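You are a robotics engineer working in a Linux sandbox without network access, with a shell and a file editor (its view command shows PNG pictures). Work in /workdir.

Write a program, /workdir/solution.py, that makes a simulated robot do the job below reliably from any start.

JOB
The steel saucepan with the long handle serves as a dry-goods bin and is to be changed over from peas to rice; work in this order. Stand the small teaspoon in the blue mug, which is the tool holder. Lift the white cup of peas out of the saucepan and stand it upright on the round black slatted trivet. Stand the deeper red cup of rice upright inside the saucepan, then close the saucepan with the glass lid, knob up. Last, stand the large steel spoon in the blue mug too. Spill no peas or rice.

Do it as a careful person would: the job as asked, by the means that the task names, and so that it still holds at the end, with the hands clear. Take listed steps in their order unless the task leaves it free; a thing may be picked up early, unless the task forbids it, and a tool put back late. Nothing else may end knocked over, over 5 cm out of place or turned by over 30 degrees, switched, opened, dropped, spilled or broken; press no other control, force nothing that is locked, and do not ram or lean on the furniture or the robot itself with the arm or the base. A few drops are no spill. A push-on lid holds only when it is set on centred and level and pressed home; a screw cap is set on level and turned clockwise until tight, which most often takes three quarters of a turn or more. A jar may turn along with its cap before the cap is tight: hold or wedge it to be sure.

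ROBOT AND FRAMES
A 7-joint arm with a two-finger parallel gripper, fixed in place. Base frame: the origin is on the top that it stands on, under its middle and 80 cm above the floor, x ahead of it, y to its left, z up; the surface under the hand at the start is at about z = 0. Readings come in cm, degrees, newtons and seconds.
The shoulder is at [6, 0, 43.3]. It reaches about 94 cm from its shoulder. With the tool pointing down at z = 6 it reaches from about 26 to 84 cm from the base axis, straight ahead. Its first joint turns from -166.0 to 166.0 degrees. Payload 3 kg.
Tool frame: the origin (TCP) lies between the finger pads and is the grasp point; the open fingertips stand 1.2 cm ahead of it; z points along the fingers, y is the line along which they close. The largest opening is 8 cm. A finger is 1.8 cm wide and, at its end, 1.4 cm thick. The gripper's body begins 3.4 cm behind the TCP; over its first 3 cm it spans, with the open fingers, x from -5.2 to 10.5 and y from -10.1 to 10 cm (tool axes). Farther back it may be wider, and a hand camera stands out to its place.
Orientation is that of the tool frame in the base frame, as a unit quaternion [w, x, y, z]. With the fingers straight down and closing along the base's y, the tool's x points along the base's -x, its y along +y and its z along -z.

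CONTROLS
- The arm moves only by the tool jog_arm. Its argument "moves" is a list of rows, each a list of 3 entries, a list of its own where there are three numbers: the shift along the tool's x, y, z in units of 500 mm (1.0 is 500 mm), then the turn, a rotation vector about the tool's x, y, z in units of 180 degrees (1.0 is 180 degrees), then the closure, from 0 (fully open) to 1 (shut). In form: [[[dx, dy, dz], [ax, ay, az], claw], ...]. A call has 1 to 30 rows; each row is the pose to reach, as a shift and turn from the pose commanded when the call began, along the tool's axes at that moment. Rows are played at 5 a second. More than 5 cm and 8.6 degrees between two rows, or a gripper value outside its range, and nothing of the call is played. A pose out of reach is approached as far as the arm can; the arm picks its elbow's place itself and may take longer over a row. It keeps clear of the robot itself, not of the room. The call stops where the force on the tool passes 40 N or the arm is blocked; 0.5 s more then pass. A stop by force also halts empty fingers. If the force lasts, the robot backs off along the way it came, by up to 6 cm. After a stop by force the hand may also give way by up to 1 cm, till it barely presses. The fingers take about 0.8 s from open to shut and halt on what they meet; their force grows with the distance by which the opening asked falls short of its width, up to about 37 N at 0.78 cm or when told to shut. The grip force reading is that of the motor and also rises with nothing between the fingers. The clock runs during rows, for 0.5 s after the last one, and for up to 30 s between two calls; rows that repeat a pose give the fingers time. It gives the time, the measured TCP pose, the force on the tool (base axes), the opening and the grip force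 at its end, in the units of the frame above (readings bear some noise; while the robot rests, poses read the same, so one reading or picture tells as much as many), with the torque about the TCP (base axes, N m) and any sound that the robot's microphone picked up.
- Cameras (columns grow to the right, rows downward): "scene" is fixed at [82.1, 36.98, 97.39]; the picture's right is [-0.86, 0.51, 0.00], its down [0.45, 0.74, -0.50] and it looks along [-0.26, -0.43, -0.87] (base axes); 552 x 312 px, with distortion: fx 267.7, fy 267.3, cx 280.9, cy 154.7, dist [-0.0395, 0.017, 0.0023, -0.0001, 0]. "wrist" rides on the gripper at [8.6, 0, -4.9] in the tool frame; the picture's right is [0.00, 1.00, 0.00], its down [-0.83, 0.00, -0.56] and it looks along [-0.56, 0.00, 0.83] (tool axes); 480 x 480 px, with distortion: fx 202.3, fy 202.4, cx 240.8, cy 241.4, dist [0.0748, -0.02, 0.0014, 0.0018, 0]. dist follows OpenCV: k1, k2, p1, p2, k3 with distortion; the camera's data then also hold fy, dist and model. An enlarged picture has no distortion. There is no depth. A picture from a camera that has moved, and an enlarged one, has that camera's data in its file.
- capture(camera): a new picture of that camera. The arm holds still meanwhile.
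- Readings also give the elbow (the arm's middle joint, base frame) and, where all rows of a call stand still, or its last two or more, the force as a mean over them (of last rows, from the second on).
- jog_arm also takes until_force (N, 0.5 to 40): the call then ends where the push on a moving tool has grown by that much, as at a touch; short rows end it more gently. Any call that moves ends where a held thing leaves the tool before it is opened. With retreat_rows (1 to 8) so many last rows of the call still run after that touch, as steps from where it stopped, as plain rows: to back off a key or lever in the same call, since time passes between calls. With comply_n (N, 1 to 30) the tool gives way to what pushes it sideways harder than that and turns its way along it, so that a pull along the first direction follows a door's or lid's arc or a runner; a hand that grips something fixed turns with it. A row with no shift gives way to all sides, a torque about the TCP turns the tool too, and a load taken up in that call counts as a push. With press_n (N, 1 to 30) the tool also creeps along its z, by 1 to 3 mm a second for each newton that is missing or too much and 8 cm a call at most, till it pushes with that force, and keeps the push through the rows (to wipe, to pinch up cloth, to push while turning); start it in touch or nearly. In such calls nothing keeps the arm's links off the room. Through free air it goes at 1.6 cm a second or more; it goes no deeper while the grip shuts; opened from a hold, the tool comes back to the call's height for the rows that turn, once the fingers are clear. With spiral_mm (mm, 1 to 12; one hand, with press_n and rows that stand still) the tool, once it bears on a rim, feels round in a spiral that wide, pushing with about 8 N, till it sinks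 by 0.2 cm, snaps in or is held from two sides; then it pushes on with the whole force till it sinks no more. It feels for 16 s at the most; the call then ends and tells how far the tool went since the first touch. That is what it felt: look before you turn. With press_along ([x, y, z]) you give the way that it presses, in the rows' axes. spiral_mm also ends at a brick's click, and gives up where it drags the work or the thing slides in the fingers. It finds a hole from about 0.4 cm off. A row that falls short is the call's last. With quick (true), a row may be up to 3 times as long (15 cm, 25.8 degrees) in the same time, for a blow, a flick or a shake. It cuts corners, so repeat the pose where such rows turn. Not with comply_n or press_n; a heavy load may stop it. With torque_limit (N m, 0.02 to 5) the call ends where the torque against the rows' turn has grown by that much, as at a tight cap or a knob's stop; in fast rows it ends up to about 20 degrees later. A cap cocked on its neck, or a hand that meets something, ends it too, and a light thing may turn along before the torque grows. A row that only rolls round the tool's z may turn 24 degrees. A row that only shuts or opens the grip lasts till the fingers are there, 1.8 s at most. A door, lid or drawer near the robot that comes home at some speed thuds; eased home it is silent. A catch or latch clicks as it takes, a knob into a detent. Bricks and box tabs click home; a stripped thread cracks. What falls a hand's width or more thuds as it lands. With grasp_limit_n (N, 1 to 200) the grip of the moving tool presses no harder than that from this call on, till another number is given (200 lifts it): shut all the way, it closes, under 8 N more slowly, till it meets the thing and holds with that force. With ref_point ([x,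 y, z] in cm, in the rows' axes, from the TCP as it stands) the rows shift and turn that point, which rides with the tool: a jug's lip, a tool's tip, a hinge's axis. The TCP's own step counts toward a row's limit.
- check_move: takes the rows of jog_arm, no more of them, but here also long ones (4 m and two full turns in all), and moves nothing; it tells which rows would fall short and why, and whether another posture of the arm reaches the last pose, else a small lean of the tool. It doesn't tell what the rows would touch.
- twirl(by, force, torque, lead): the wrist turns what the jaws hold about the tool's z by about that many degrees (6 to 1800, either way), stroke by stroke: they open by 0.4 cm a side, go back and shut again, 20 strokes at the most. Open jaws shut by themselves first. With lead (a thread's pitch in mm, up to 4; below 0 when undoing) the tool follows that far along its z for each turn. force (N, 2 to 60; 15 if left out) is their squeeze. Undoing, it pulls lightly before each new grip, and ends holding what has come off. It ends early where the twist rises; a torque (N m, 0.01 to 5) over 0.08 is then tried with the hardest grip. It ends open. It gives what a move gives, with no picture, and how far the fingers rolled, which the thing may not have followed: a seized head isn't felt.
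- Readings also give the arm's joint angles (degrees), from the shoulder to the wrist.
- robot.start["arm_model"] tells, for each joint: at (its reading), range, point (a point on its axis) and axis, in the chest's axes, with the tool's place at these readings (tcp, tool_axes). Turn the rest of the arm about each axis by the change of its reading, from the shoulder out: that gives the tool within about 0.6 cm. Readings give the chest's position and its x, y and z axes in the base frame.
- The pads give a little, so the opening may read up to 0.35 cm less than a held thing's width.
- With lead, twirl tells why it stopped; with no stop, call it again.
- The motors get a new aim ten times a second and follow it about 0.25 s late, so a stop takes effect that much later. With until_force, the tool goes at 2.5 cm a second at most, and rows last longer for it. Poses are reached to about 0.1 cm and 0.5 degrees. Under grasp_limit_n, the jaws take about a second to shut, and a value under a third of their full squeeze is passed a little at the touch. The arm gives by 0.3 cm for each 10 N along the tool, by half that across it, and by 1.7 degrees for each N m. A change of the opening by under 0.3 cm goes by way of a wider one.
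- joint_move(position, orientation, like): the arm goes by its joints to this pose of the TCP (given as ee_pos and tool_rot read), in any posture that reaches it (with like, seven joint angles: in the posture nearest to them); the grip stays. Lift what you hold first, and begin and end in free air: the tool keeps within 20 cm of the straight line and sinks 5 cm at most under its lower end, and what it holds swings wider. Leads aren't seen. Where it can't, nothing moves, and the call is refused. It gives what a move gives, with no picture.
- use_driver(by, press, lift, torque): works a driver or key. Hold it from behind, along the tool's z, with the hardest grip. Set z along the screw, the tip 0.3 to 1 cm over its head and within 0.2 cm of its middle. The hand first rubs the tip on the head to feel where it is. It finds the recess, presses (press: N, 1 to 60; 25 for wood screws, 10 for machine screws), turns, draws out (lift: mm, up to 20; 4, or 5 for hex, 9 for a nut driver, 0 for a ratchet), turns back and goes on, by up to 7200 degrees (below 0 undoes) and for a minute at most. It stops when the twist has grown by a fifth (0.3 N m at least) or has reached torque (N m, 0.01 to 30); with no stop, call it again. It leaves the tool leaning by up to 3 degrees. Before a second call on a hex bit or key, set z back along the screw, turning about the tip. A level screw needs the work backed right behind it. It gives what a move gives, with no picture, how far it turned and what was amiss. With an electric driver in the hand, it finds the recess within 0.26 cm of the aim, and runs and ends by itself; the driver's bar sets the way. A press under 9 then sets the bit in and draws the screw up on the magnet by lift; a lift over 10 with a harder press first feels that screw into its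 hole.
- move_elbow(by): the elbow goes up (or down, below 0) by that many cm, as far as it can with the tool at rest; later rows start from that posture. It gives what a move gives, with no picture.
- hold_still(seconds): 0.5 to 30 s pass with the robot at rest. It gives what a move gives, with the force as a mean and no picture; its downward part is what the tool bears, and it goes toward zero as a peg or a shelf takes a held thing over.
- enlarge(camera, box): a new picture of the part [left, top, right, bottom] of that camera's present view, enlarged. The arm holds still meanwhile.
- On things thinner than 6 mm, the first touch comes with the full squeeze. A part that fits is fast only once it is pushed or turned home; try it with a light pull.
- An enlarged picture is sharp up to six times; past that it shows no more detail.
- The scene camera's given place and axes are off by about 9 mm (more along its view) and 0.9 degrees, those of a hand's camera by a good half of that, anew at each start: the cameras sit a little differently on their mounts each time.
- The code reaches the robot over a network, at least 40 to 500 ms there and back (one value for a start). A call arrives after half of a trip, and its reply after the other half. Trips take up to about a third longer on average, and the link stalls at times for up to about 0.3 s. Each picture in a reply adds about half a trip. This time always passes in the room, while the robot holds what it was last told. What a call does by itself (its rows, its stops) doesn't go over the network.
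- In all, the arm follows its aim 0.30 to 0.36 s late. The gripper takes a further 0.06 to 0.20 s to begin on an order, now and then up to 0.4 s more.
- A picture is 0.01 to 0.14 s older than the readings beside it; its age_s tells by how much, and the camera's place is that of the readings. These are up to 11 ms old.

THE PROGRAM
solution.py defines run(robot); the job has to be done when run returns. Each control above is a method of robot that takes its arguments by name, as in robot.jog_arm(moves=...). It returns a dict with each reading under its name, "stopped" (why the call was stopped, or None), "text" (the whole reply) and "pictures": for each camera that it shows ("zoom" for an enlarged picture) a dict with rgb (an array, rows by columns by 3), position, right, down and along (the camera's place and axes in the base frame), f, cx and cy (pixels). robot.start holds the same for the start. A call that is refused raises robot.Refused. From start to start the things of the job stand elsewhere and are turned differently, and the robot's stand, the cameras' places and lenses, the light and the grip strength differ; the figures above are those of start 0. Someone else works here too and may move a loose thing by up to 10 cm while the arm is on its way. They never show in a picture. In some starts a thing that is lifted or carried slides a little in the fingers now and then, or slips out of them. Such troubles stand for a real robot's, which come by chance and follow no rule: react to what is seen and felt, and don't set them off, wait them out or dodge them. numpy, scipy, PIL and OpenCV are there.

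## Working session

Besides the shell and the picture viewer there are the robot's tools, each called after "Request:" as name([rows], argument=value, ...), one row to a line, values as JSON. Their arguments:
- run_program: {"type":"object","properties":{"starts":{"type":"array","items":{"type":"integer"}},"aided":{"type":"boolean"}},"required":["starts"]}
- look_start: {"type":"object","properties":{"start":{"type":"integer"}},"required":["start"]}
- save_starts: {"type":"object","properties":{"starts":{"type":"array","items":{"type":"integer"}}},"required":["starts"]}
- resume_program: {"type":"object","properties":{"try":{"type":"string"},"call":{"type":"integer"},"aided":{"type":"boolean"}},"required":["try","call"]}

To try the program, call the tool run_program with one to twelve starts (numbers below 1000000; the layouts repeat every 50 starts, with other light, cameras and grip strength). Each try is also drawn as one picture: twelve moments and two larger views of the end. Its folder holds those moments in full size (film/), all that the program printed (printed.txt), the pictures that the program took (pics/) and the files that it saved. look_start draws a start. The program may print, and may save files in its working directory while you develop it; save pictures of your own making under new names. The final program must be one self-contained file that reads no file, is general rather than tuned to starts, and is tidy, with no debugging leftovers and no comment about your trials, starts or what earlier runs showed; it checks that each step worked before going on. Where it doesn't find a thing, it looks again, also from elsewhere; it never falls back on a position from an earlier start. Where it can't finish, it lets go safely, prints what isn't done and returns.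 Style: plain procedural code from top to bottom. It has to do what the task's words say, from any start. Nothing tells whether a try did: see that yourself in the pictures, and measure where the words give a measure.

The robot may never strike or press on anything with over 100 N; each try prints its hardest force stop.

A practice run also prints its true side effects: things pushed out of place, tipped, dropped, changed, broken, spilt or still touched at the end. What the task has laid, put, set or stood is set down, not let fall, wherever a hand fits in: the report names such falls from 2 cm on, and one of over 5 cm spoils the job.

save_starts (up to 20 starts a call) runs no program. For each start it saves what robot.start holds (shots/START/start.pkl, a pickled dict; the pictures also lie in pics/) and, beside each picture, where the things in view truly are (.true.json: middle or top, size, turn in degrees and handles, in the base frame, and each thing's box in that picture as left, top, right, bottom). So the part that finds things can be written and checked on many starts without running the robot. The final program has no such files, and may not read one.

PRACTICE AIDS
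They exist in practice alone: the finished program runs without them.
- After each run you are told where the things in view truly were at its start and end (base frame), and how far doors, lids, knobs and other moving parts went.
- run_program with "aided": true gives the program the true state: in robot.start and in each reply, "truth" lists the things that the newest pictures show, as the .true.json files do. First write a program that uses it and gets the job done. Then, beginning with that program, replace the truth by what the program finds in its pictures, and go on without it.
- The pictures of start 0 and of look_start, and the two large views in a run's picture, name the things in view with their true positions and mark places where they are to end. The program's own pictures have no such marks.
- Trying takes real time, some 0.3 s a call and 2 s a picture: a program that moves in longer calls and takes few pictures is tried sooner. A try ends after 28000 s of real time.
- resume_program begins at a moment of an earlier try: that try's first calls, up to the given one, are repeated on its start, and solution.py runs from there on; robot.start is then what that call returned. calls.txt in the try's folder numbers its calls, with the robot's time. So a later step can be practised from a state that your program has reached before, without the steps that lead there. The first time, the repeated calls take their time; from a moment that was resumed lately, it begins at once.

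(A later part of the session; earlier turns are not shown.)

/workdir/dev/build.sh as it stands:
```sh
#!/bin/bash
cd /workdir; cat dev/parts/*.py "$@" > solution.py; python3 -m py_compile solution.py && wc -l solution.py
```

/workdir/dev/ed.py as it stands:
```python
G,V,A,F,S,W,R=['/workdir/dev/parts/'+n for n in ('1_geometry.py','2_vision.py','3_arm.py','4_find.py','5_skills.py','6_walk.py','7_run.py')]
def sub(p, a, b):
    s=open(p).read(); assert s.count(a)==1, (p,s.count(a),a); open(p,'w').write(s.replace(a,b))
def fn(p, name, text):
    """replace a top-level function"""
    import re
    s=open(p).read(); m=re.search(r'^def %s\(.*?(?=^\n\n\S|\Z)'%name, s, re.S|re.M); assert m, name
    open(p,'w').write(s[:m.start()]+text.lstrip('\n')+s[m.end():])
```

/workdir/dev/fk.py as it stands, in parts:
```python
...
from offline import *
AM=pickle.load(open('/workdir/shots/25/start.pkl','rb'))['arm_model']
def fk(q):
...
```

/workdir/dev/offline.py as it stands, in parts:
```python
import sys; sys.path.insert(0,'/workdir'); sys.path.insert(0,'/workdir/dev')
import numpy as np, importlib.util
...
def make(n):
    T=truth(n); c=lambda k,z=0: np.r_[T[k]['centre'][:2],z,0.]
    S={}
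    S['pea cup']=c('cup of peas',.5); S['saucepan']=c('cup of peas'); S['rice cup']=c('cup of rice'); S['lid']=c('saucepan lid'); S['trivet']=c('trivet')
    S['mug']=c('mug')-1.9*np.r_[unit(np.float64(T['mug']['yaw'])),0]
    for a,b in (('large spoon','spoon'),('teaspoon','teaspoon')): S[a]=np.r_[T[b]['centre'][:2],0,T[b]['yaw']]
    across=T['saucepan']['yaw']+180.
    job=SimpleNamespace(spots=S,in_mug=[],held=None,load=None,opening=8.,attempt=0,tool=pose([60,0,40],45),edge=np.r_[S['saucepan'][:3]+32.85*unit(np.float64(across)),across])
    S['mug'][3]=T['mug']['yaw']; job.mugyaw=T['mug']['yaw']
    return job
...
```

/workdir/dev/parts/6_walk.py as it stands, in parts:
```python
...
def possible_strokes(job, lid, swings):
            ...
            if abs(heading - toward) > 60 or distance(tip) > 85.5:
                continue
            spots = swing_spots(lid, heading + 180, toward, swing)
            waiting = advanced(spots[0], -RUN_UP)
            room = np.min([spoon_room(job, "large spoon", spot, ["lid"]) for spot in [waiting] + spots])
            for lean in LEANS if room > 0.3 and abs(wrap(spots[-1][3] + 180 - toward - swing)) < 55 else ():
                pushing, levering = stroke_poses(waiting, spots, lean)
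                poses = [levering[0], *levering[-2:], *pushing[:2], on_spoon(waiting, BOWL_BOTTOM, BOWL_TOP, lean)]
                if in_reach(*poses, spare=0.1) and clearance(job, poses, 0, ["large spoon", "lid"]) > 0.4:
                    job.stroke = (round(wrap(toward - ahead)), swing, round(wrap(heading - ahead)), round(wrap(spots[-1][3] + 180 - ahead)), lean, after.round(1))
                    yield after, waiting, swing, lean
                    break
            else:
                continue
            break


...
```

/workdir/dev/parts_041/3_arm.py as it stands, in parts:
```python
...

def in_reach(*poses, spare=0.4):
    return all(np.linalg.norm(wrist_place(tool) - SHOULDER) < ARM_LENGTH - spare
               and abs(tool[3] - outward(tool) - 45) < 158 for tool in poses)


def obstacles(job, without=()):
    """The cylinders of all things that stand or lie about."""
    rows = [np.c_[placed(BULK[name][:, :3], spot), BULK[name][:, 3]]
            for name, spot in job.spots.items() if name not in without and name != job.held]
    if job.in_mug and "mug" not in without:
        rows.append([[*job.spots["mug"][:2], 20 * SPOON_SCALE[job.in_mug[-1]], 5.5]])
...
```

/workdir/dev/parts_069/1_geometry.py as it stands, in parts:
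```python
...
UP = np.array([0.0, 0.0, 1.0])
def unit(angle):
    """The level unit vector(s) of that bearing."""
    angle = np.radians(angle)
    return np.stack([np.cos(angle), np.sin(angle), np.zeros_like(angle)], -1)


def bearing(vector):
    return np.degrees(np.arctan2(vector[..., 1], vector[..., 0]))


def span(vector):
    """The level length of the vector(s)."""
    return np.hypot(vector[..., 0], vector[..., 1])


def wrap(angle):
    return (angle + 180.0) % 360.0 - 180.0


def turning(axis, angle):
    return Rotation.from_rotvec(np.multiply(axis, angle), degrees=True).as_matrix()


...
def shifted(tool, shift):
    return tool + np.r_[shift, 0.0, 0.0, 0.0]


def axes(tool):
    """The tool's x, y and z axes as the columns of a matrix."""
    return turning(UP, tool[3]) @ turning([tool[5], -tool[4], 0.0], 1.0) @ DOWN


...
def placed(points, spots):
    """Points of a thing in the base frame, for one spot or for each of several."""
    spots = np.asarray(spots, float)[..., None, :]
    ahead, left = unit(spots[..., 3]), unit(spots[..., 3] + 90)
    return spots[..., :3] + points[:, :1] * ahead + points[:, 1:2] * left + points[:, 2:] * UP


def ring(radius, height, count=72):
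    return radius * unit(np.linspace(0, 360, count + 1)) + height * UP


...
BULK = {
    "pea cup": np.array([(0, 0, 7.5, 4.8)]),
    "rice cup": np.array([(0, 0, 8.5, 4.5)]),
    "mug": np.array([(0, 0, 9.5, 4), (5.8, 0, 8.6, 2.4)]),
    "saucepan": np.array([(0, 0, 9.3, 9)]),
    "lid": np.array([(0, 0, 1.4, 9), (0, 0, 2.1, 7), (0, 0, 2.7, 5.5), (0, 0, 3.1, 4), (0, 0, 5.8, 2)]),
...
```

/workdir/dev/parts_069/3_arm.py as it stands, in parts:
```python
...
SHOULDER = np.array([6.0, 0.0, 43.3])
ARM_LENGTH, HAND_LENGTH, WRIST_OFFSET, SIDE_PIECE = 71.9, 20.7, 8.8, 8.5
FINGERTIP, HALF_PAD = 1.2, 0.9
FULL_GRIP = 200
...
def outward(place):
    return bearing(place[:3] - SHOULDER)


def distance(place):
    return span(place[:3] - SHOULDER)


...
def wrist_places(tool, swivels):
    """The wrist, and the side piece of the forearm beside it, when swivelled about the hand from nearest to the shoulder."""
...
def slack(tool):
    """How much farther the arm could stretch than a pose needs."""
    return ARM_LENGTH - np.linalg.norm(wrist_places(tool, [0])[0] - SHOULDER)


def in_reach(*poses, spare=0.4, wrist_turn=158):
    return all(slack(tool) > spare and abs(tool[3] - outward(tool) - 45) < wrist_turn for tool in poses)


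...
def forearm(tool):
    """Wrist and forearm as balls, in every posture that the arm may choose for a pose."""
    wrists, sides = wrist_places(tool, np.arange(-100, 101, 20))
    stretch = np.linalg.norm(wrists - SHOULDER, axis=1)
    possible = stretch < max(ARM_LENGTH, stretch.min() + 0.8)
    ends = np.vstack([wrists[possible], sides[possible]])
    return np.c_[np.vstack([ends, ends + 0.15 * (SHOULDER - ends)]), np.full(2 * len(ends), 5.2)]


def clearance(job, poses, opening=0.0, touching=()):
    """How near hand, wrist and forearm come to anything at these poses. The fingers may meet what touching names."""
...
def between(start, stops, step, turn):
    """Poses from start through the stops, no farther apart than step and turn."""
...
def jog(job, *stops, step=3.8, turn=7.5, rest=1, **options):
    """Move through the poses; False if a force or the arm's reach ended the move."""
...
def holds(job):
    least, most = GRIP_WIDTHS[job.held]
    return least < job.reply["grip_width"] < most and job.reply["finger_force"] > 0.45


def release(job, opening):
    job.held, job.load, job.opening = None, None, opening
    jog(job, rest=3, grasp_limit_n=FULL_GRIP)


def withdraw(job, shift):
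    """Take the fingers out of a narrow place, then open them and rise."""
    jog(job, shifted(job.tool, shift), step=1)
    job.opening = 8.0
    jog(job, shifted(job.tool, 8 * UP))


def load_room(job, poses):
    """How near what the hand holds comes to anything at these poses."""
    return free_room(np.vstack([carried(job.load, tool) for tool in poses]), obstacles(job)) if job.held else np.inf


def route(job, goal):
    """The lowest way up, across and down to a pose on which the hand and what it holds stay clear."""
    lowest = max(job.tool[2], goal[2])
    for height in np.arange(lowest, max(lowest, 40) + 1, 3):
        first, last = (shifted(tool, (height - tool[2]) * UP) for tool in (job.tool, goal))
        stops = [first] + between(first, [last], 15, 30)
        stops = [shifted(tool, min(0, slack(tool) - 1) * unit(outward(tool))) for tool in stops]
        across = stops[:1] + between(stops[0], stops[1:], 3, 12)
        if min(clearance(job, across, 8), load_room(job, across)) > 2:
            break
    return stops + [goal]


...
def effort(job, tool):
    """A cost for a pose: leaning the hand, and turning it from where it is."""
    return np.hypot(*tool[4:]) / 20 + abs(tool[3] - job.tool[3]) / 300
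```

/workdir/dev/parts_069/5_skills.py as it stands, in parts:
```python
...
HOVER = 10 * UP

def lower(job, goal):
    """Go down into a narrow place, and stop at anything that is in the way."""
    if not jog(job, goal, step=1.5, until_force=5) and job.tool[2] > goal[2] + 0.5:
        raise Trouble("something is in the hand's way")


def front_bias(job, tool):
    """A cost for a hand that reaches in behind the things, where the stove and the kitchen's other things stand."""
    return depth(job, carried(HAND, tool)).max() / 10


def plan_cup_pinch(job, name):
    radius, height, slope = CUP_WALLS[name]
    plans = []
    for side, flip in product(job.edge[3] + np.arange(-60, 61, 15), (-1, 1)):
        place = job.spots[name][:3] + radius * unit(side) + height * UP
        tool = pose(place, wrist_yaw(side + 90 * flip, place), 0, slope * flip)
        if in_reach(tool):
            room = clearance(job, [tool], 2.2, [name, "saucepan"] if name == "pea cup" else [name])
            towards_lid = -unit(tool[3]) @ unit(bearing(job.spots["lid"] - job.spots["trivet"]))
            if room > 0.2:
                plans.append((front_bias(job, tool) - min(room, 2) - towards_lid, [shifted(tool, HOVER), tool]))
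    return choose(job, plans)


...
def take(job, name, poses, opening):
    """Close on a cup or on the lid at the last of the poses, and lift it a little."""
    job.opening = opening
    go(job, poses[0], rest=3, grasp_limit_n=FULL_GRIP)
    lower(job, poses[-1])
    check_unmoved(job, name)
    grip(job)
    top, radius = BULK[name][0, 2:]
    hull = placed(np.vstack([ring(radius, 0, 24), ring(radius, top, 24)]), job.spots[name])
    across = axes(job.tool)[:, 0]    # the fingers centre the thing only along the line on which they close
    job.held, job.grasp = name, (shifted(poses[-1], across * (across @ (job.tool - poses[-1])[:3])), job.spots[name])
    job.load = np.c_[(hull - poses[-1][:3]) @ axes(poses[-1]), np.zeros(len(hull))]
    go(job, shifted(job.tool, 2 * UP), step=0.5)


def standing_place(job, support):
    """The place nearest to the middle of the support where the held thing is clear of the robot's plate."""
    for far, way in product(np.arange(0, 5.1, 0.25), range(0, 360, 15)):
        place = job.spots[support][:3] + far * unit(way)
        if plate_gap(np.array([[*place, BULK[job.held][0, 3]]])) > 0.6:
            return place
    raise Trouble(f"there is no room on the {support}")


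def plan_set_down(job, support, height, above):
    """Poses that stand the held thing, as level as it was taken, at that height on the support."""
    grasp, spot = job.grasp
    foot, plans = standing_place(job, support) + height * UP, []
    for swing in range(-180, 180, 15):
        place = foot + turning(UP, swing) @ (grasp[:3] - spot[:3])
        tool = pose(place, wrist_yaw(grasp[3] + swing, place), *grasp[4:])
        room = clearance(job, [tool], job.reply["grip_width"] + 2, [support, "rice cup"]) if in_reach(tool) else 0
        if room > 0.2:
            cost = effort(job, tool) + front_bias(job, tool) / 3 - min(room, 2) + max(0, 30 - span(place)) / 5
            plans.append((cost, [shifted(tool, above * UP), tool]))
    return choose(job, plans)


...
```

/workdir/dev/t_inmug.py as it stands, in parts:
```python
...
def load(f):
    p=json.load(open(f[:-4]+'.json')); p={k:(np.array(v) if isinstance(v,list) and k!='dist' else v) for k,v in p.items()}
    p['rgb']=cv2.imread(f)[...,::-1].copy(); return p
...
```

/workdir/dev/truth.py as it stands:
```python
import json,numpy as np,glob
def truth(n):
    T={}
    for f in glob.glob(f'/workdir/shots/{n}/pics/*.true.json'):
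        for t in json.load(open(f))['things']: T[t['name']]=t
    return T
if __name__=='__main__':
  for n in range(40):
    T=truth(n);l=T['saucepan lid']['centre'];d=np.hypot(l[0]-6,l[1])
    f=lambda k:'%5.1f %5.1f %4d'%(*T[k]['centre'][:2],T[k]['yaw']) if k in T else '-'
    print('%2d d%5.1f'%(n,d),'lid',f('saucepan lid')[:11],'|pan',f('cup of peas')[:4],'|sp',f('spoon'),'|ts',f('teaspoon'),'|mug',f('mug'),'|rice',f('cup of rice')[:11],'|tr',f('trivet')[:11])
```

```bash
cd /workdir; cat > /tmp/fold.py <<'EOF'
import sys,pickle,json,glob; sys.path.insert(0,'/workdir/dev')
from offline import *
m=pickle.load(open('shots/3/start.pkl','rb'))['arm_model']
P=np.array(m['point']); A=np.array(m['axis'])
for q4 in (160,165,168,170,172,174):
    w=P[3]+turning(A[3],q4-m['at'][3])@(P[5]-P[3]); print(q4, round(np.linalg.norm(w-P[1]),2))
W=lambda t: ARM_LENGTH-slack(t)
for n in (24,22,30,3,26,13,17,39,6,10,36,38,34,35,15,7,12,25,11):
    job=make(n); job.spots.pop('teaspoon'); out=[]
    for name,sup,h,ab in (('pea cup','trivet',1.8,5),('rice cup','saucepan',.5,11)):
        p=plan_cup_pinch(job,name); job.tool=p[-1]; job.held=name; job.grasp=(p[-1],job.spots[name]); job.reply={'grip_width':.3}
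        q=plan_set_down(job,sup,h,ab); out.append([round(W(t),1) for t in p+q]+[round(wrap(bearing(q[-1][:3]-job.spots[sup][:3])-outward(job.spots[sup])))])
        job.held=None; job.spots[name]=np.r_[job.spots[sup][:2],h,0]
    print(n,round(distance(job.spots['trivet']),1),str(out).replace('np.float64','').replace('(','').replace(')',''))
EOF
python3 /tmp/fold.py; python3 - <<'EOF'
import glob,json,re
for f in sorted(glob.glob('/workdir/runs/06*/joints.txt')):
    R=[json.loads(l) for l in open(f)]
    r=max(R,key=lambda r:r[4][3]); r3=max(R,key=lambda r:abs(r[4][2]))
    if r[4][3]>168: print(f.split('/')[-2],r[0],r[1],r[2],r[4][3],'| q3',r3[0],r3[4][:4])
EOF
```

```text
160 29.19
165 26.37
168 24.67
170 23.53
172 22.4
174 21.26
24 18.8 [[34.3, 37.3, 18.5, 21.2, 30], [25.1, 29.3, 30.7, 34.2, 160]]
22 19.7 [[48.7, 50.9, 19.3, 21.9, 29], [33.2, 36.4, 44.2, 46.7, 169]]
30 19.9 [[34.3, 37.3, 19.5, 22.0, 32], [15.9, 21.8, 30.7, 34.2, 160]]
3 20.0 [[48.7, 50.9, 19.2, 21.8, 39], [30.2, 33.4, 48.7, 50.8, 109]]
26 20.2 [[43.9, 46.2, 19.5, 22.1, 35], [26.2, 30.1, 39.5, 42.3, 170]]
13 20.4 [[43.9, 46.2, 19.6, 22.1, 38], [34.6, 37.7, 39.5, 42.3, 170]]
17 20.4 [[34.3, 37.3, 20.0, 22.4, 30], [20.8, 25.6, 30.7, 34.2, 160]]
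39 20.5 [[48.7, 50.9, 19.2, 21.8, 47], [30.0, 33.5, 44.2, 46.7, 169]]
6 20.7 [[43.9, 46.2, 19.6, 22.1, 43], [25.8, 29.8, 39.5, 42.3, 170]]
10 20.8 [[39.1, 41.7, 19.8, 22.3, 41], [20.8, 25.7, 34.9, 38.0, 172]]
36 20.9 [[53.6, 55.5, 19.9, 22.4, 41], [35.8, 38.8, 49.0, 51.2, 167]]
38 21.0 [[43.9, 46.2, 18.8, 21.4, 59], [30.5, 33.9, 39.5, 42.3, 170]]
34 21.4 [[48.7, 50.9, 19.9, 22.4, 47], [31.8, 34.9, 48.7, 50.8, 109]]
35 21.4 [[43.9, 46.2, 19.9, 22.4, 49], [26.3, 30.3, 39.5, 42.3, 170]]
15 21.6 [[34.3, 37.3, 19.3, 21.9, 59], [19.4, 24.5, 30.7, 34.2, 160]]
7 22.4 [[48.7, 50.9, 20.2, 22.7, 56], [29.9, 33.5, 44.2, 46.7, 169]]
12 24.9 [[54.7, 56.6, 23.9, 26.1, 20], [33.7, 36.9, 49.7, 51.9, 163]]
25 33.2 [[44.8, 47.1, 28.5, 30.4, 73], [30.2, 33.3, 46.4, 48.5, 91]]
11 24.2 [[34.3, 37.3, 19.4, 22.0, 83], [21.0, 25.3, 37.6, 40.1, 85]]
061_start32 122 withdraw<set_down [36.01, 8.54, 21.57] 169.7 | q3 134 [-138.0, -42.9, 138.6, 149.0]
062_start28 96 withdraw<set_down [38.89, -4.94, 20.7] 169.1 | q3 98 [116.9, 39.9, -126.6, 148.1]
063_start28 127 withdraw<set_down [38.94, -4.83, 20.81] 169.2 | q3 129 [116.8, 39.7, -126.4, 147.9]
066_start15 156 withdraw<set_down [29.23, 9.84, 20.71] 173.6 | q3 179 [-162.5, -33.1, 154.8, 143.1]
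066_start29 78 withdraw<set_down [32.29, 9.55, 20.93] 173.7 | q3 54 [-86.4, 56.3, 78.4, 124.4]
066_start30 105 back_off [29.45, 6.92, 19.48] 173.8 | q3 104 [-72.4, -28.1, 114.8, 168.6]
066_start33 108 withdraw<set_down [31.7, -0.58, 21.08] 173.8 | q3 102 [-132.4, -10.6, 145.8, 168.4]
066_start34 80 withdraw<set_down [29.15, 8.93, 20.75] 173.7 | q3 75 [-102.0, -25.4, 149.5, 164.3]
066_start35 137 withdraw<set_down [29.13, 7.91, 20.32] 173.8 | q3 132 [-107.7, -24.9, 153.1, 164.2]
066_start36 310 withdraw<set_down [29.85, 5.05, 20.64] 173.7 | q3 305 [-119.0, -23.4, 155.8, 164.9]
066_start38 94 withdraw<set_down [28.52, -8.96, 20.74] 173.6 | q3 89 [-136.3, -27.5, 135.5, 164.1]
066_start39 118 travel<line_up [31.63, 1.63, 19.62] 173.7 | q3 156 [-120.4, -25.2, 145.7, 164.0]
066_start5 204 withdraw<set_down [33.92, -3.52, 20.77] 173.7 | q3 40 [26.5, 52.3, -48.9, 70.2]
068_start21 96 travel<line_up [32.67, -0.2, 13.62] 168.5 | q3 126 [-163.2, -21.0, 148.1, 139.3]
068_start33 84 withdraw<set_down [31.74, -0.37, 20.94] 173.7 | q3 75 [-131.6, -10.7, 145.0, 168.5]
068_start36 90 withdraw<set_down [29.11, 5.51, 20.95] 173.8 | q3 85 [-104.9, -26.4, 147.3, 164.9]
068_start39 76 withdraw<set_down [29.83, 2.66, 21.28] 173.8 | q3 71 [-122.0, -24.1, 155.0, 165.0]
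068_start9 88 travel<line_up [36.74, -12.32, 20.82] 170.9 | q3 102 [-152.1, -24.6, 138.6, 138.1]
069_start12 187 withdraw<set_down [15.04, 28.79, 20.71] 171.2 | q3 638 [99.7, 59.2, -60.9, 117.5]
069_start15 118 withdraw<set_down [28.87, 9.93, 20.96] 173.7 | q3 141 [-162.8, -33.2, 155.2, 142.9]
069_start2 129 withdraw<set_down [41.26, 5.24, 20.64] 168.2 | q3 207 [144.7, 27.8, -147.5, 152.9]
069_start22 280 travel<line_up [28.81, 7.8, 25.67] 173.8 | q3 184 [67.9, -55.6, -66.2, 173.7]
069_start3 216 travel<line_up [29.1, 5.45, 33.84] 173.9 | q3 66 [61.0, -23.1, -65.1, 173.7]
069_start31 122 withdraw<set_down [33.12, 6.06, 20.88] 173.7 | q3 154 [38.0, 52.9, -50.2, 93.9]
069_start38 92 withdraw<set_down [28.67, -8.86, 20.75] 173.7 | q3 87 [-137.2, -27.2, 136.3, 163.9]
069_start7 98 withdraw<set_down [30.29, 4.35, 20.68] 173.6 | q3 95 [-106.1, -32.3, 136.8, 161.9]
```

```bash
cd /workdir; python3 - <<'EOF'
import sys; sys.path.insert(0,'dev')
from ed import *
sub(A,"ARM_LENGTH, HAND_LENGTH, WRIST_OFFSET, SIDE_PIECE = 71.9, 20.7, 8.8, 8.5\n",
"FOLDED, STRAIGHT = 21.5, 71.9    # the least and the greatest distance from shoulder to wrist\nHAND_LENGTH, WRIST_OFFSET, SIDE_PIECE = 20.7, 8.8, 8.5\n")
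fn(A,'slack','''def stretch(tool):
    """The distance from shoulder to wrist at a pose, with the elbow up."""
    return np.linalg.norm(wrist_places(tool, [0])[0] - SHOULDER)
''')
fn(A,'in_reach','''def in_reach(*poses, spare=0.4):
    return all(FOLDED < stretch(tool) < STRAIGHT - spare and abs(tool[3] - outward(tool) - 45) < 158 for tool in poses)


def eased(tool):
    """The pose, moved in or out as far as it takes to keep the elbow off both ends of its range."""
    while stretch(tool) < FOLDED + 1.5:
        tool = shifted(tool, 0.25 * unit(outward(tool)))
    return shifted(tool, min(0, STRAIGHT - 1 - stretch(tool)) * unit(outward(tool)))
''')
sub(A,"""    stretch = np.linalg.norm(wrists - SHOULDER, axis=1)
    possible = stretch < max(ARM_LENGTH, stretch.min() + 0.8)""","""    lengths = np.linalg.norm(wrists - SHOULDER, axis=1)
    possible = lengths < max(STRAIGHT, lengths.min() + 0.8)""")
sub(A,"""    jog(job, shifted(job.tool, 8 * UP))
""","""    jog(job, eased(shifted(job.tool, 4 * UP)), eased(shifted(job.tool, 8 * UP)))
""")
fn(A,'route','''def route(job, goal):
    """The lowest way up, across and down to a pose on which the hand and what it holds stay clear."""
    lowest = max(job.tool[2], goal[2])
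    for height in np.arange(lowest, max(lowest, 40) + 1, 3):
        first, last = (shifted(tool, (height - tool[2]) * UP) for tool in (job.tool, goal))
        across = [eased(tool) for tool in [first] + between(first, [last], 3, 12)]
        if min(clearance(job, across, 8), load_room(job, across)) > 2:
            break
    return [eased(tool) for tool in between(job.tool, [first, last, goal], 10, 30)[:-1]] + [goal]
''')
sub(S,'''def lower(job, goal):
    """Go down into a narrow place, and stop at anything that is in the way."""
    if not jog(job, goal, step=1.5, until_force=5) and job.tool[2] > goal[2] + 0.5:
''','''def lower(job, *stops):
    """Go down into a narrow place, and stop at anything that is in the way."""
    if not jog(job, *stops, step=1.5, until_force=5) and job.tool[2] > stops[-1][2] + 0.5:
''')
sub(S,'''def plan_cup_pinch(job, name):''','''def fold_bias(tool):
    """A cost for a pose so near the base that the arm is all but folded up."""
    return max(0, FOLDED + 3 - stretch(tool))


def plan_cup_pinch(job, name):''')
sub(S,'''        if in_reach(tool):
            room = clearance(job, [tool], 2.2, [name, "saucepan"] if name == "pea cup" else [name])
            towards_lid = -unit(tool[3]) @ unit(bearing(job.spots["lid"] - job.spots["trivet"]))
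            if room > 0.2:
                plans.append((front_bias(job, tool) - min(room, 2) - towards_lid, [shifted(tool, HOVER), tool]))
''','''        hover, over = shifted(tool, HOVER), shifted(tool, 3 * UP)
        room = clearance(job, [tool], 2.2, [name, "saucepan"] if name == "pea cup" else [name])
        towards_lid = -unit(tool[3]) @ unit(bearing(job.spots["lid"] - job.spots["trivet"]))
        if room > 0.2:
            cost = front_bias(job, tool) + fold_bias(hover) / 2 - min(room, 2) - towards_lid
            plans.append((cost, [eased(hover), over, tool]))
''')
sub(S,"    lower(job, poses[-1])\n","    lower(job, *poses[1:])\n")
sub(S,'''    """The place nearest to the middle of the support where the held thing is clear of the robot's plate."""''',
'''    """The place nearest to the middle of the support that is not too near the robot and its plate."""''')
sub(S,"> 0.6:\n            return place","> 0.6 and distance(place) > 20.6:\n            return place")
sub(S,'''            cost = effort(job, tool) + front_bias(job, tool) / 3 - min(room, 2) + max(0, 30 - span(place)) / 5
            plans.append((cost, [shifted(tool, above * UP), tool]))''','''            hover = shifted(tool, above * UP)
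            cost = effort(job, tool) + front_bias(job, tool) / 3 + fold_bias(hover) - min(room, 2)
            plans.append((cost, [eased(hover), tool]))''')
sub(S,"    release(job, opening)\n    withdraw(job, 4 * UP)","    release(job, opening)\n    withdraw(job, 3 * UP)")
EOF
grep -n "slack\|ARM_LENGTH" dev/parts/*.py dev/fuzz.py dev/log.py dev/offline.py
cat > /tmp/fold.py <<'EOF'
import sys,pickle,json,glob; sys.path.insert(0,'/workdir/dev')
from offline import *
for n in range(40):
    job=make(n); job.spots.pop('teaspoon'); job.in_mug=['teaspoon']; out=[]
    for name,sup,h,ab in (('pea cup','trivet',1.8,5),('rice cup','saucepan',.5,11)):
        p=plan_cup_pinch(job,name)
        r0=route(job,p[0]); c0=clearance(job,between(job.tool,r0,2,10),8)
        job.tool=shifted(p[-1],2*UP); job.held=name; job.grasp=(p[-1],job.spots[name]); job.reply={'grip_width':.3}
        top, radius = BULK[name][0, 2:]
        hull = placed(np.vstack([ring(radius, 0, 24), ring(radius, top, 24)]), job.spots[name])
        job.load = np.c_[(hull - p[-1][:3]) @ axes(p[-1]), np.zeros(len(hull))]
        q=plan_set_down(job,sup,h,ab)
        way=between(job.tool,route(job,q[0]),1,5)
        lr=load_room(job,way) if name=='rice cup' else load_room(job,way[12:])
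        out.append([round(stretch(t),1) for t in p+[q[0],shifted(q[1],3*UP),q[1]]]+['min',round(min(stretch(t) for t in way),1),'lr',round(lr,1),'c',round(c0,1),'off',round(span(standing_place(job,sup)-job.spots[sup][:3]),1),round(wrap(bearing(q[-1][:3]-job.spots[sup][:3])-outward(job.spots[sup]))),'side',round(bearing(p[-1][:3]-job.spots[name][:3])-job.edge[3]),round(p[-1][3])])
        job.held=None; job.spots[name]=np.r_[job.spots[sup][:2],h,0]; job.tool=eased(shifted(q[-1],11*UP))
    print(n,round(distance(job.spots['trivet']),1),str(out).replace('np.float64','').replace('(','').replace(')','').replace("'","").replace(",",""))
EOF
time python3 /tmp/fold.py
```

```text
0 23.0 [[53.6 54.8 55.5 23.2 23.8 25.1 min 23.0 lr 3.5 c 6.3 off 0.0 8 side 0 180] [35.6 37.4 38.6 49.0 50.4 51.2 min 35.4 lr 2.2 c 8.3 off 0.0 167 side 30 -150]]
1 22.5 [[43.9 45.3 46.2 23.1 23.4 24.8 min 22.9 lr 3.5 c 6.3 off 0.0 -1 side 0 180] [31.5 33.6 34.9 39.5 41.2 42.3 min 31.3 lr 2.2 c 8.3 off 0.0 170 side 45 -135]]
2 39.9 [[60.0 61.2 61.9 30.4 31.1 32.3 min 29.1 lr 3.5 c 6.3 off 0.0 113 side 30 210] [44.6 46.0 47.0 58.6 59.8 60.5 min 44.4 lr 2.2 c 8.3 off 0.0 165 side 30 -150]]
3 20.0 [[48.7 50.0 50.9 23.0 21.7 23.3 min 22.9 lr 3.5 c 6.3 off 0.8 7 side 0 180] [30.2 32.1 33.4 48.7 50.0 50.8 min 29.9 lr 2.2 c 8.3 off 0.0 109 side 0 180]]
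4 27.6 [[53.6 54.8 55.5 24.6 25.4 26.7 min 23.3 lr 3.5 c 6.3 off 0.0 60 side 0 180] [37.1 38.7 39.7 53.6 54.8 55.5 min 36.9 lr 2.2 c 8.3 off 0.0 107 side 0 180]]
5 28.8 [[53.6 54.8 55.5 25.7 26.4 27.7 min 24.5 lr 3.5 c 6.3 off 0.0 60 side 0 180] [36.9 38.6 39.8 49.0 50.4 51.2 min 36.6 lr 2.2 c 8.3 off 0.0 167 side 30 -150]]
6 20.7 [[43.9 45.3 46.2 23.0 21.7 23.3 min 22.9 lr 3.5 c 6.3 off 0.0 -2 side 0 180] [27.7 30.0 31.4 43.9 45.3 46.2 min 27.4 lr 1.9 c 8.3 off 0.0 110 side 15 195]]
7 22.4 [[47.0 48.4 49.2 23.1 23.1 24.6 min 22.8 lr 3.5 c 6.3 off 0.0 11 side 15 195] [30.7 32.8 34.1 44.2 45.8 46.7 min 30.4 lr 2.2 c 8.3 off 0.0 169 side 30 -150]]
8 23.6 [[40.7 42.3 43.4 23.7 24.4 25.8 min 23.1 lr 3.5 c 6.3 off 0.0 -4 side 30 -150] [29.5 31.8 33.1 39.5 41.2 42.3 min 29.3 lr 2.2 c 8.3 off 0.0 170 side 45 -135]]
9 34.1 [[43.9 45.3 46.2 28.1 28.8 30.1 min 26.9 lr 3.5 c 6.3 off 0.0 85 side 0 180] [25.7 28.1 29.6 43.9 45.3 46.2 min 25.4 lr 2.2 c 8.3 off 0.0 110 side 15 195]]
10 20.8 [[39.1 40.7 41.7 23.1 21.9 23.4 min 22.9 lr 3.5 c 6.3 off 0.0 -4 side 0 180] [25.1 27.5 28.9 39.1 40.7 41.6 min 24.8 lr 2.2 c 8.3 off 0.0 112 side -15 165]]
11 24.2 [[34.3 36.1 37.3 24.1 24.8 26.2 min 23.1 lr 3.5 c 6.3 off 0.0 8 side 0 180] [23.8 26.1 27.6 35.9 37.6 38.7 min 23.6 lr 2.2 c 7.7 off 0.0 100 side -60 120]]
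12 24.9 [[54.7 55.8 56.6 25.3 26.0 27.4 min 24.0 lr 0.8 c 6.3 off 4.0 11 side 0 225] [35.2 37.0 38.2 49.7 51.1 51.9 min 35.0 lr 2.2 c 8.3 off 0.0 163 side 30 -105]]
13 20.4 [[43.9 45.3 46.2 23.1 21.6 23.1 min 22.9 lr 3.5 c 6.3 off 0.2 7 side 0 180] [34.6 36.5 37.7 39.5 41.2 42.3 min 34.4 lr 2.2 c 8.3 off 0.0 170 side 30 -150]]
14 34.2 [[63.4 64.4 65.0 28.1 28.8 30.0 min 26.8 lr 3.5 c 6.3 off 0.0 86 side 0 180] [44.4 45.9 46.8 58.6 59.8 60.5 min 44.2 lr 2.2 c 8.3 off 0.0 165 side 30 -150]]
15 21.6 [[34.3 36.1 37.3 23.2 22.6 24.1 min 23.0 lr 3.5 c 6.3 off 0.0 -1 side 0 180] [24.0 26.5 28.0 34.3 36.1 37.2 min 23.8 lr 2.2 c 7.7 off 0.0 115 side -30 150]]
16 35.7 [[48.7 50.0 50.9 29.6 30.3 31.4 min 28.4 lr 3.5 c 6.3 off 0.0 85 side 0 180] [29.6 31.8 33.2 44.2 45.8 46.7 min 29.4 lr 2.2 c 8.3 off 0.0 169 side 45 -135]]
17 20.4 [[32.6 34.6 35.9 23.2 21.7 23.2 min 23.0 lr 3.5 c 6.3 off 0.2 -1 side 15 195] [23.9 26.4 28.0 42.7 44.0 44.8 min 23.6 lr 2.2 c 8.3 off 0.0 -20 side -15 165]]
18 23.9 [[53.6 54.8 55.5 23.9 24.6 26.0 min 23.1 lr 3.5 c 6.3 off 0.0 3 side 0 180] [37.1 38.7 39.7 53.6 54.8 55.5 min 36.9 lr 2.2 c 8.3 off 0.0 107 side 0 180]]
19 25.5 [[53.6 54.8 55.5 24.9 25.6 26.9 min 23.7 lr 3.5 c 6.3 off 0.0 25 side 0 180] [35.9 37.7 38.9 49.0 50.4 51.2 min 35.7 lr 2.2 c 8.3 off 0.0 167 side 30 -150]]
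20 26.3 [[43.9 45.3 46.2 25.3 26.0 27.3 min 24.1 lr 3.5 c 6.3 off 0.0 32 side 0 180] [29.7 31.9 33.2 39.5 41.2 42.3 min 29.4 lr 2.2 c 8.3 off 0.0 170 side 45 -135]]
21 29.1 [[42.2 43.7 44.7 25.3 26.0 27.4 min 24.0 lr 3.5 c 6.3 off 0.0 68 side 15 195] [24.0 26.6 28.2 39.5 41.2 42.3 min 23.6 lr 2.2 c 8.3 off 0.0 170 side 45 -135]]
22 19.7 [[48.7 50.0 50.9 23.2 21.7 23.2 min 22.9 lr 3.5 c 6.3 off 1.0 -4 side 0 180] [33.2 35.2 36.4 44.2 45.8 46.7 min 32.9 lr 2.2 c 8.3 off 0.0 169 side 45 -135]]
23 24.1 [[43.9 45.3 46.2 24.1 24.8 26.1 min 23.1 lr 3.5 c 6.3 off 0.0 1 side 0 180] [27.3 29.5 30.9 43.9 45.3 46.2 min 27.1 lr 2.2 c 8.3 off 0.0 110 side 0 180]]
24 18.8 [[34.3 36.1 37.3 23.0 21.8 23.3 min 22.9 lr 3.5 c 6.3 off 2.0 -5 side 0 180] [25.1 27.7 29.3 30.7 32.9 34.2 min 24.8 lr 2.2 c 8.3 off 0.0 160 side 30 -150]]
25 33.2 [[44.8 46.2 47.1 28.5 29.2 30.4 min 27.3 lr 3.5 c 6.3 off 0.0 73 side 0 225] [30.2 32.1 33.3 46.4 47.7 48.5 min 30.0 lr 2.2 c 8.3 off 0.0 91 side -15 210]]
26 20.2 [[43.9 45.3 46.2 23.2 21.7 23.2 min 23.0 lr 3.5 c 6.3 off 0.5 4 side 0 180] [26.7 29.1 30.6 39.5 41.2 42.3 min 26.4 lr 2.2 c 8.3 off 0.0 170 side 30 -150]]
27 32.8 [[60.0 61.2 61.9 25.0 25.8 27.2 min 23.5 lr 3.5 c 6.3 off 0.0 101 side 30 210] [48.1 49.4 50.3 69.6 70.4 70.9 min 48.0 lr 2.1 c 8.3 off 0.0 -45 side 0 180]]
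28 37.5 [[58.8 60.0 60.7 24.5 25.4 26.9 min 23.1 lr 3.5 c 6.3 off 0.0 -154 side 45 -135] [48.5 49.9 50.8 58.6 59.8 60.5 min 48.3 lr 2.2 c 8.3 off 0.0 165 side 45 -135]]
29 26.9 [[43.9 45.3 46.2 24.8 25.6 26.9 min 23.6 lr 3.5 c 6.3 off 0.0 49 side 0 180] [27.3 29.5 30.9 43.9 45.3 46.2 min 27.1 lr 2.2 c 8.3 off 0.0 110 side 0 180]]
30 19.9 [[34.3 36.1 37.3 23.2 21.7 23.2 min 23.0 lr 3.5 c 6.3 off 0.8 0 side 0 180] [23.1 25.5 27.0 35.9 37.6 38.7 min 23.1 lr 2.2 c 7.6 off 0.0 100 side -45 135]]
31 27.0 [[53.6 54.8 55.5 25.5 26.2 27.5 min 24.3 lr 3.5 c 6.3 off 0.0 42 side 0 180] [34.7 36.5 37.7 53.6 54.8 55.5 min 34.5 lr 2.2 c 8.3 off 0.0 107 side 15 195]]
32 30.3 [[43.9 45.3 46.2 24.9 25.6 27.0 min 23.5 lr 3.5 c 6.2 off 0.0 82 side 0 180] [24.1 26.7 28.3 39.5 41.2 42.3 min 23.7 lr 2.2 c 8.3 off 0.0 170 side 45 -135]]
33 24.9 [[47.0 48.4 49.2 24.5 25.2 26.5 min 23.3 lr 3.5 c 6.3 off 0.0 21 side 15 195] [32.2 34.0 35.2 56.4 57.3 58.0 min 32.0 lr 2.2 c 8.3 off 0.0 -26 side 0 180]]
34 21.4 [[48.7 50.0 50.9 23.2 22.3 23.8 min 22.9 lr 3.5 c 6.3 off 0.0 2 side 0 180] [31.8 33.7 34.9 48.7 50.0 50.8 min 31.5 lr 2.2 c 8.3 off 0.0 109 side 0 180]]
35 21.4 [[42.2 43.7 44.7 23.2 22.4 23.8 min 23.0 lr 3.5 c 6.3 off 0.0 4 side 15 195] [27.0 29.4 30.9 39.5 41.2 42.3 min 26.7 lr 2.2 c 8.3 off 0.0 170 side 30 -150]]
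36 20.9 [[53.6 54.8 55.5 23.1 21.8 23.3 min 22.8 lr 3.5 c 6.3 off 0.0 11 side 0 180] [36.5 38.3 39.4 49.0 50.4 51.2 min 36.3 lr 2.2 c 8.3 off 0.0 167 side 30 -150]]
37 44.7 [[60.0 61.2 61.9 34.7 35.3 36.4 min 33.6 lr 3.5 c 6.3 off 0.0 114 side 30 210] [46.9 48.2 49.0 69.6 70.4 70.9 min 46.7 lr 2.2 c 8.3 off 0.0 -45 side 0 180]]
38 21.0 [[42.2 43.7 44.7 23.1 22.0 23.5 min 22.8 lr 3.5 c 6.3 off 0.0 -1 side 15 195] [30.5 32.6 33.9 39.5 41.2 42.3 min 30.2 lr 2.2 c 8.3 off 0.0 170 side 30 -150]]
39 20.5 [[48.7 50.0 50.9 23.1 21.8 23.3 min 22.9 lr 3.5 c 6.3 off 0.2 2 side 0 180] [30.7 32.8 34.1 44.2 45.8 46.7 min 30.5 lr 2.2 c 8.3 off 0.0 169 side 30 -150]]
real	0m11.256s
user	0m11.332s
sys	0m0.096s
```

```bash
cd /workdir; python3 - <<'EOF'
import sys; sys.path.insert(0,'dev')
from ed import *
sub(S,'''        if room > 0.2:
            cost = front_bias(job, tool) + fold_bias''','''        if in_reach(over, tool) and room > 0.2:
            cost = front_bias(job, tool) + fold_bias''')
EOF
python3 /tmp/fold.py | awk '{print $1,$2,$3,$16,$18,$19,"|",$20,$27,$29,$34,$36,$37}' | column -c 200; dev/build.sh dev/log.py; sed -n 78,90p runs/069_start2/log.txt | cut -c1-330
```

```text
1398 solution.py
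68 capture
   * search ('teaspoon', [95.64, 11.57, 0.0, 195.56], 0.25) 1.1s
69 touch<pinch_lightly {'until_force': 3} [81.6, 1.51, 1.87] F [-0.8, -0.2, 0.0] w 0.0   stopped in row 6: the force on the tool changed by as much as was asked; the commanded pose now lies on the row's line, as far along as the tool got  
70 pinch_lightly<take_spoon  [81.63, 1.52, 2.45] F [-0.5, -0.1, 0.0] w 0.0     
71 pinch_lightly<take_spoon  [81.64, 1.52, 2.45] F [0.5, -0.6, 0.8] w 2.09     
72 touch<pinch_lightly {'until_force': 2} [81.66, 1.49, 1.22] F [0.4, 0.0, -0.6] w 2.09   stopped in row 12: the force on the tool changed by as much as was asked; the commanded pose now lies on the row's line, as far along as the tool got  
73 pinch_lightly<take_spoon  [81.6, 1.55, 1.25] F [0.9, 0.7, -0.3] w 1.66   stopped in row 1: the force on the tool passed its limit at 40 N (the readings are from after the stop); the commanded pose is now the measured one   teaspoon([85.3,1.9,0.7],5.0,2)
74 pinch_lightly<take_spoon  [81.6, 1.54, 1.24] F [0.9, 0.6, 0.6] w 1.84      teaspoon([85.3,1.9,0.7],5.0,0)
75 pinch_lightly<take_spoon  [81.61, 1.54, 1.24] F [-0.4, 0.7, 0.0] w 0.83 f4.7    
76 pinch_lightly<take_spoon  [81.61, 1.54, 1.24] F [-0.6, -0.5, -0.2] w 1.83     
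77 pinch_lightly<take_spoon  [81.61, 1.54, 1.24] F [-0.2, -0.1, 0.1] w 0.89     
78 pinch_lightly<take_spoon  [81.61, 1.54, 1.24] F [-0.5, 0.1, 0.2] w 1.8     
79 pinch_lightly<take_spoon  [81.61, 1.54, 1.24] F [0.5, 0.8, 0.8] w 1.15   stopped in row 3: the held thing left the tool; the commanded pose is now the measured one  bash: column: command not found
```

```bash
cd /workdir; sed -n 36,66p runs/069_start2/log.txt | cut -c1-150 | awk '{print $1,$(NF-2),$(NF-1),$NF}' | tr '\n' ';'; echo; python3 /tmp/fold.py | awk '{print $1,$2,$3,$16,$18,$19,"|",$20,$27,$29,$34,$36,$37}' | paste - - 
```

```text
28 as much a;29 -0.2] w 0.0;30 -0.1] w 2.11;31 as much a;32 w 0.86 f1.7;33 0.1] w 1.83;34 0.7] w 0.9;35 -0.1] w 1.8;36 w 0.82 f4.7;37 0.0] w 1.78;38 -0.3] w 0.89;39 -0.6] w 1.79;40 is now t;41 0.0] w 1.71;42 w 0.78 f7.1;43 -0.2] w 1.66;44 pose is no;45 0.5] w 1.7;46 w 0.77 f6.9;47 -0.3] w 1.68;48 pose is now;49 0.5] w 1.7;50 w 0.78 f6.8;51 0.4] w 1.7;52 pose is now;53 0.2] w 1.7;54 w 0.79 f6.1;55 0.5] w 1.68;56 0.2] w 2.0;57 0.2] w 2.0;58 -0.1] w 8.0;
0 23.0 [[53.6 0.0 side 0 | 180] min lr 0.0 side 45	1 22.5 [[43.9 0.0 side 0 | 180] min lr 0.0 side 45
2 39.9 [[58.0 0.0 side 60 | -120] min lr 0.0 side 60	3 20.0 [[48.7 0.8 side 0 | 180] min lr 0.0 side 0
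4 27.6 [[53.6 0.0 side 0 | 180] min lr 0.0 side 0	5 28.8 [[53.6 0.0 side 0 | 180] min lr 0.0 side 45
6 20.7 [[43.9 0.0 side 0 | 180] min lr 0.0 side 45	7 22.4 [[43.7 0.0 side 60 | -120] min lr 0.0 side 45
8 23.6 [[39.0 0.0 side 60 | -120] min lr 0.0 side 45	9 34.1 [[43.9 0.0 side 0 | 180] min lr 0.0 side 45
10 20.8 [[39.1 0.0 side 0 | 180] min lr 0.0 side -15	11 24.2 [[34.3 0.0 side 0 | 180] min lr 0.0 side -60
12 24.9 [[54.7 4.0 side 0 | 225] min lr 0.0 side -300	13 20.4 [[43.9 0.2 side 0 | 180] min lr 0.0 side 30
14 34.2 [[63.4 0.0 side 0 | 180] min lr 0.0 side 60	15 21.6 [[34.3 0.0 side 0 | 180] min lr 0.0 side -30
16 35.7 [[48.7 0.0 side 0 | 180] min lr 0.0 side 60	17 20.4 [[30.3 0.2 side 45 | -135] min lr 0.0 side -30
18 23.9 [[53.6 0.0 side 0 | 180] min lr 0.0 side 0	19 25.5 [[53.6 0.0 side 0 | 180] min lr 0.0 side 60
20 26.3 [[43.9 0.0 side 0 | 180] min lr 0.0 side 45	21 29.1 [[39.0 0.0 side 60 | -120] min lr 0.0 side 45
22 19.7 [[48.7 1.0 side 0 | 180] min lr 0.0 side 45	23 24.1 [[43.9 0.0 side 0 | 180] min lr 0.0 side 0
24 18.8 [[34.3 2.0 side 0 | 180] min lr 0.0 side 30	25 33.2 [[44.8 0.0 side 0 | 225] min lr 0.0 side -15
26 20.2 [[43.9 0.5 side 0 | 180] min lr 0.0 side 45	27 32.8 [[58.0 0.0 side 60 | -120] min lr 0.0 side 0
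28 37.5 [[58.0 0.0 side 60 | -120] min lr 0.0 side 45	29 26.9 [[43.9 0.0 side 0 | 180] min lr 0.0 side 0
30 19.9 [[34.3 0.8 side 0 | 180] min lr 0.0 side -45	31 27.0 [[53.6 0.0 side 0 | 180] min lr 0.0 side 0
32 30.3 [[43.9 0.0 side 0 | 180] min lr 0.0 side 45	33 24.9 [[48.7 0.0 side 0 | 180] min lr 0.0 side 0
34 21.4 [[48.7 0.0 side 0 | 180] min lr 0.0 side 0	35 21.4 [[43.9 0.0 side 0 | 180] min lr 0.0 side 45
36 20.9 [[53.6 0.0 side 0 | 180] min lr 0.0 side 45	37 44.7 [[58.0 0.0 side 60 | -120] min lr 0.0 side 0
38 21.0 [[39.0 0.0 side 60 | -120] min lr 0.0 side 30	39 20.5 [[48.7 0.2 side 0 | 180] min lr 0.0 side 45
```

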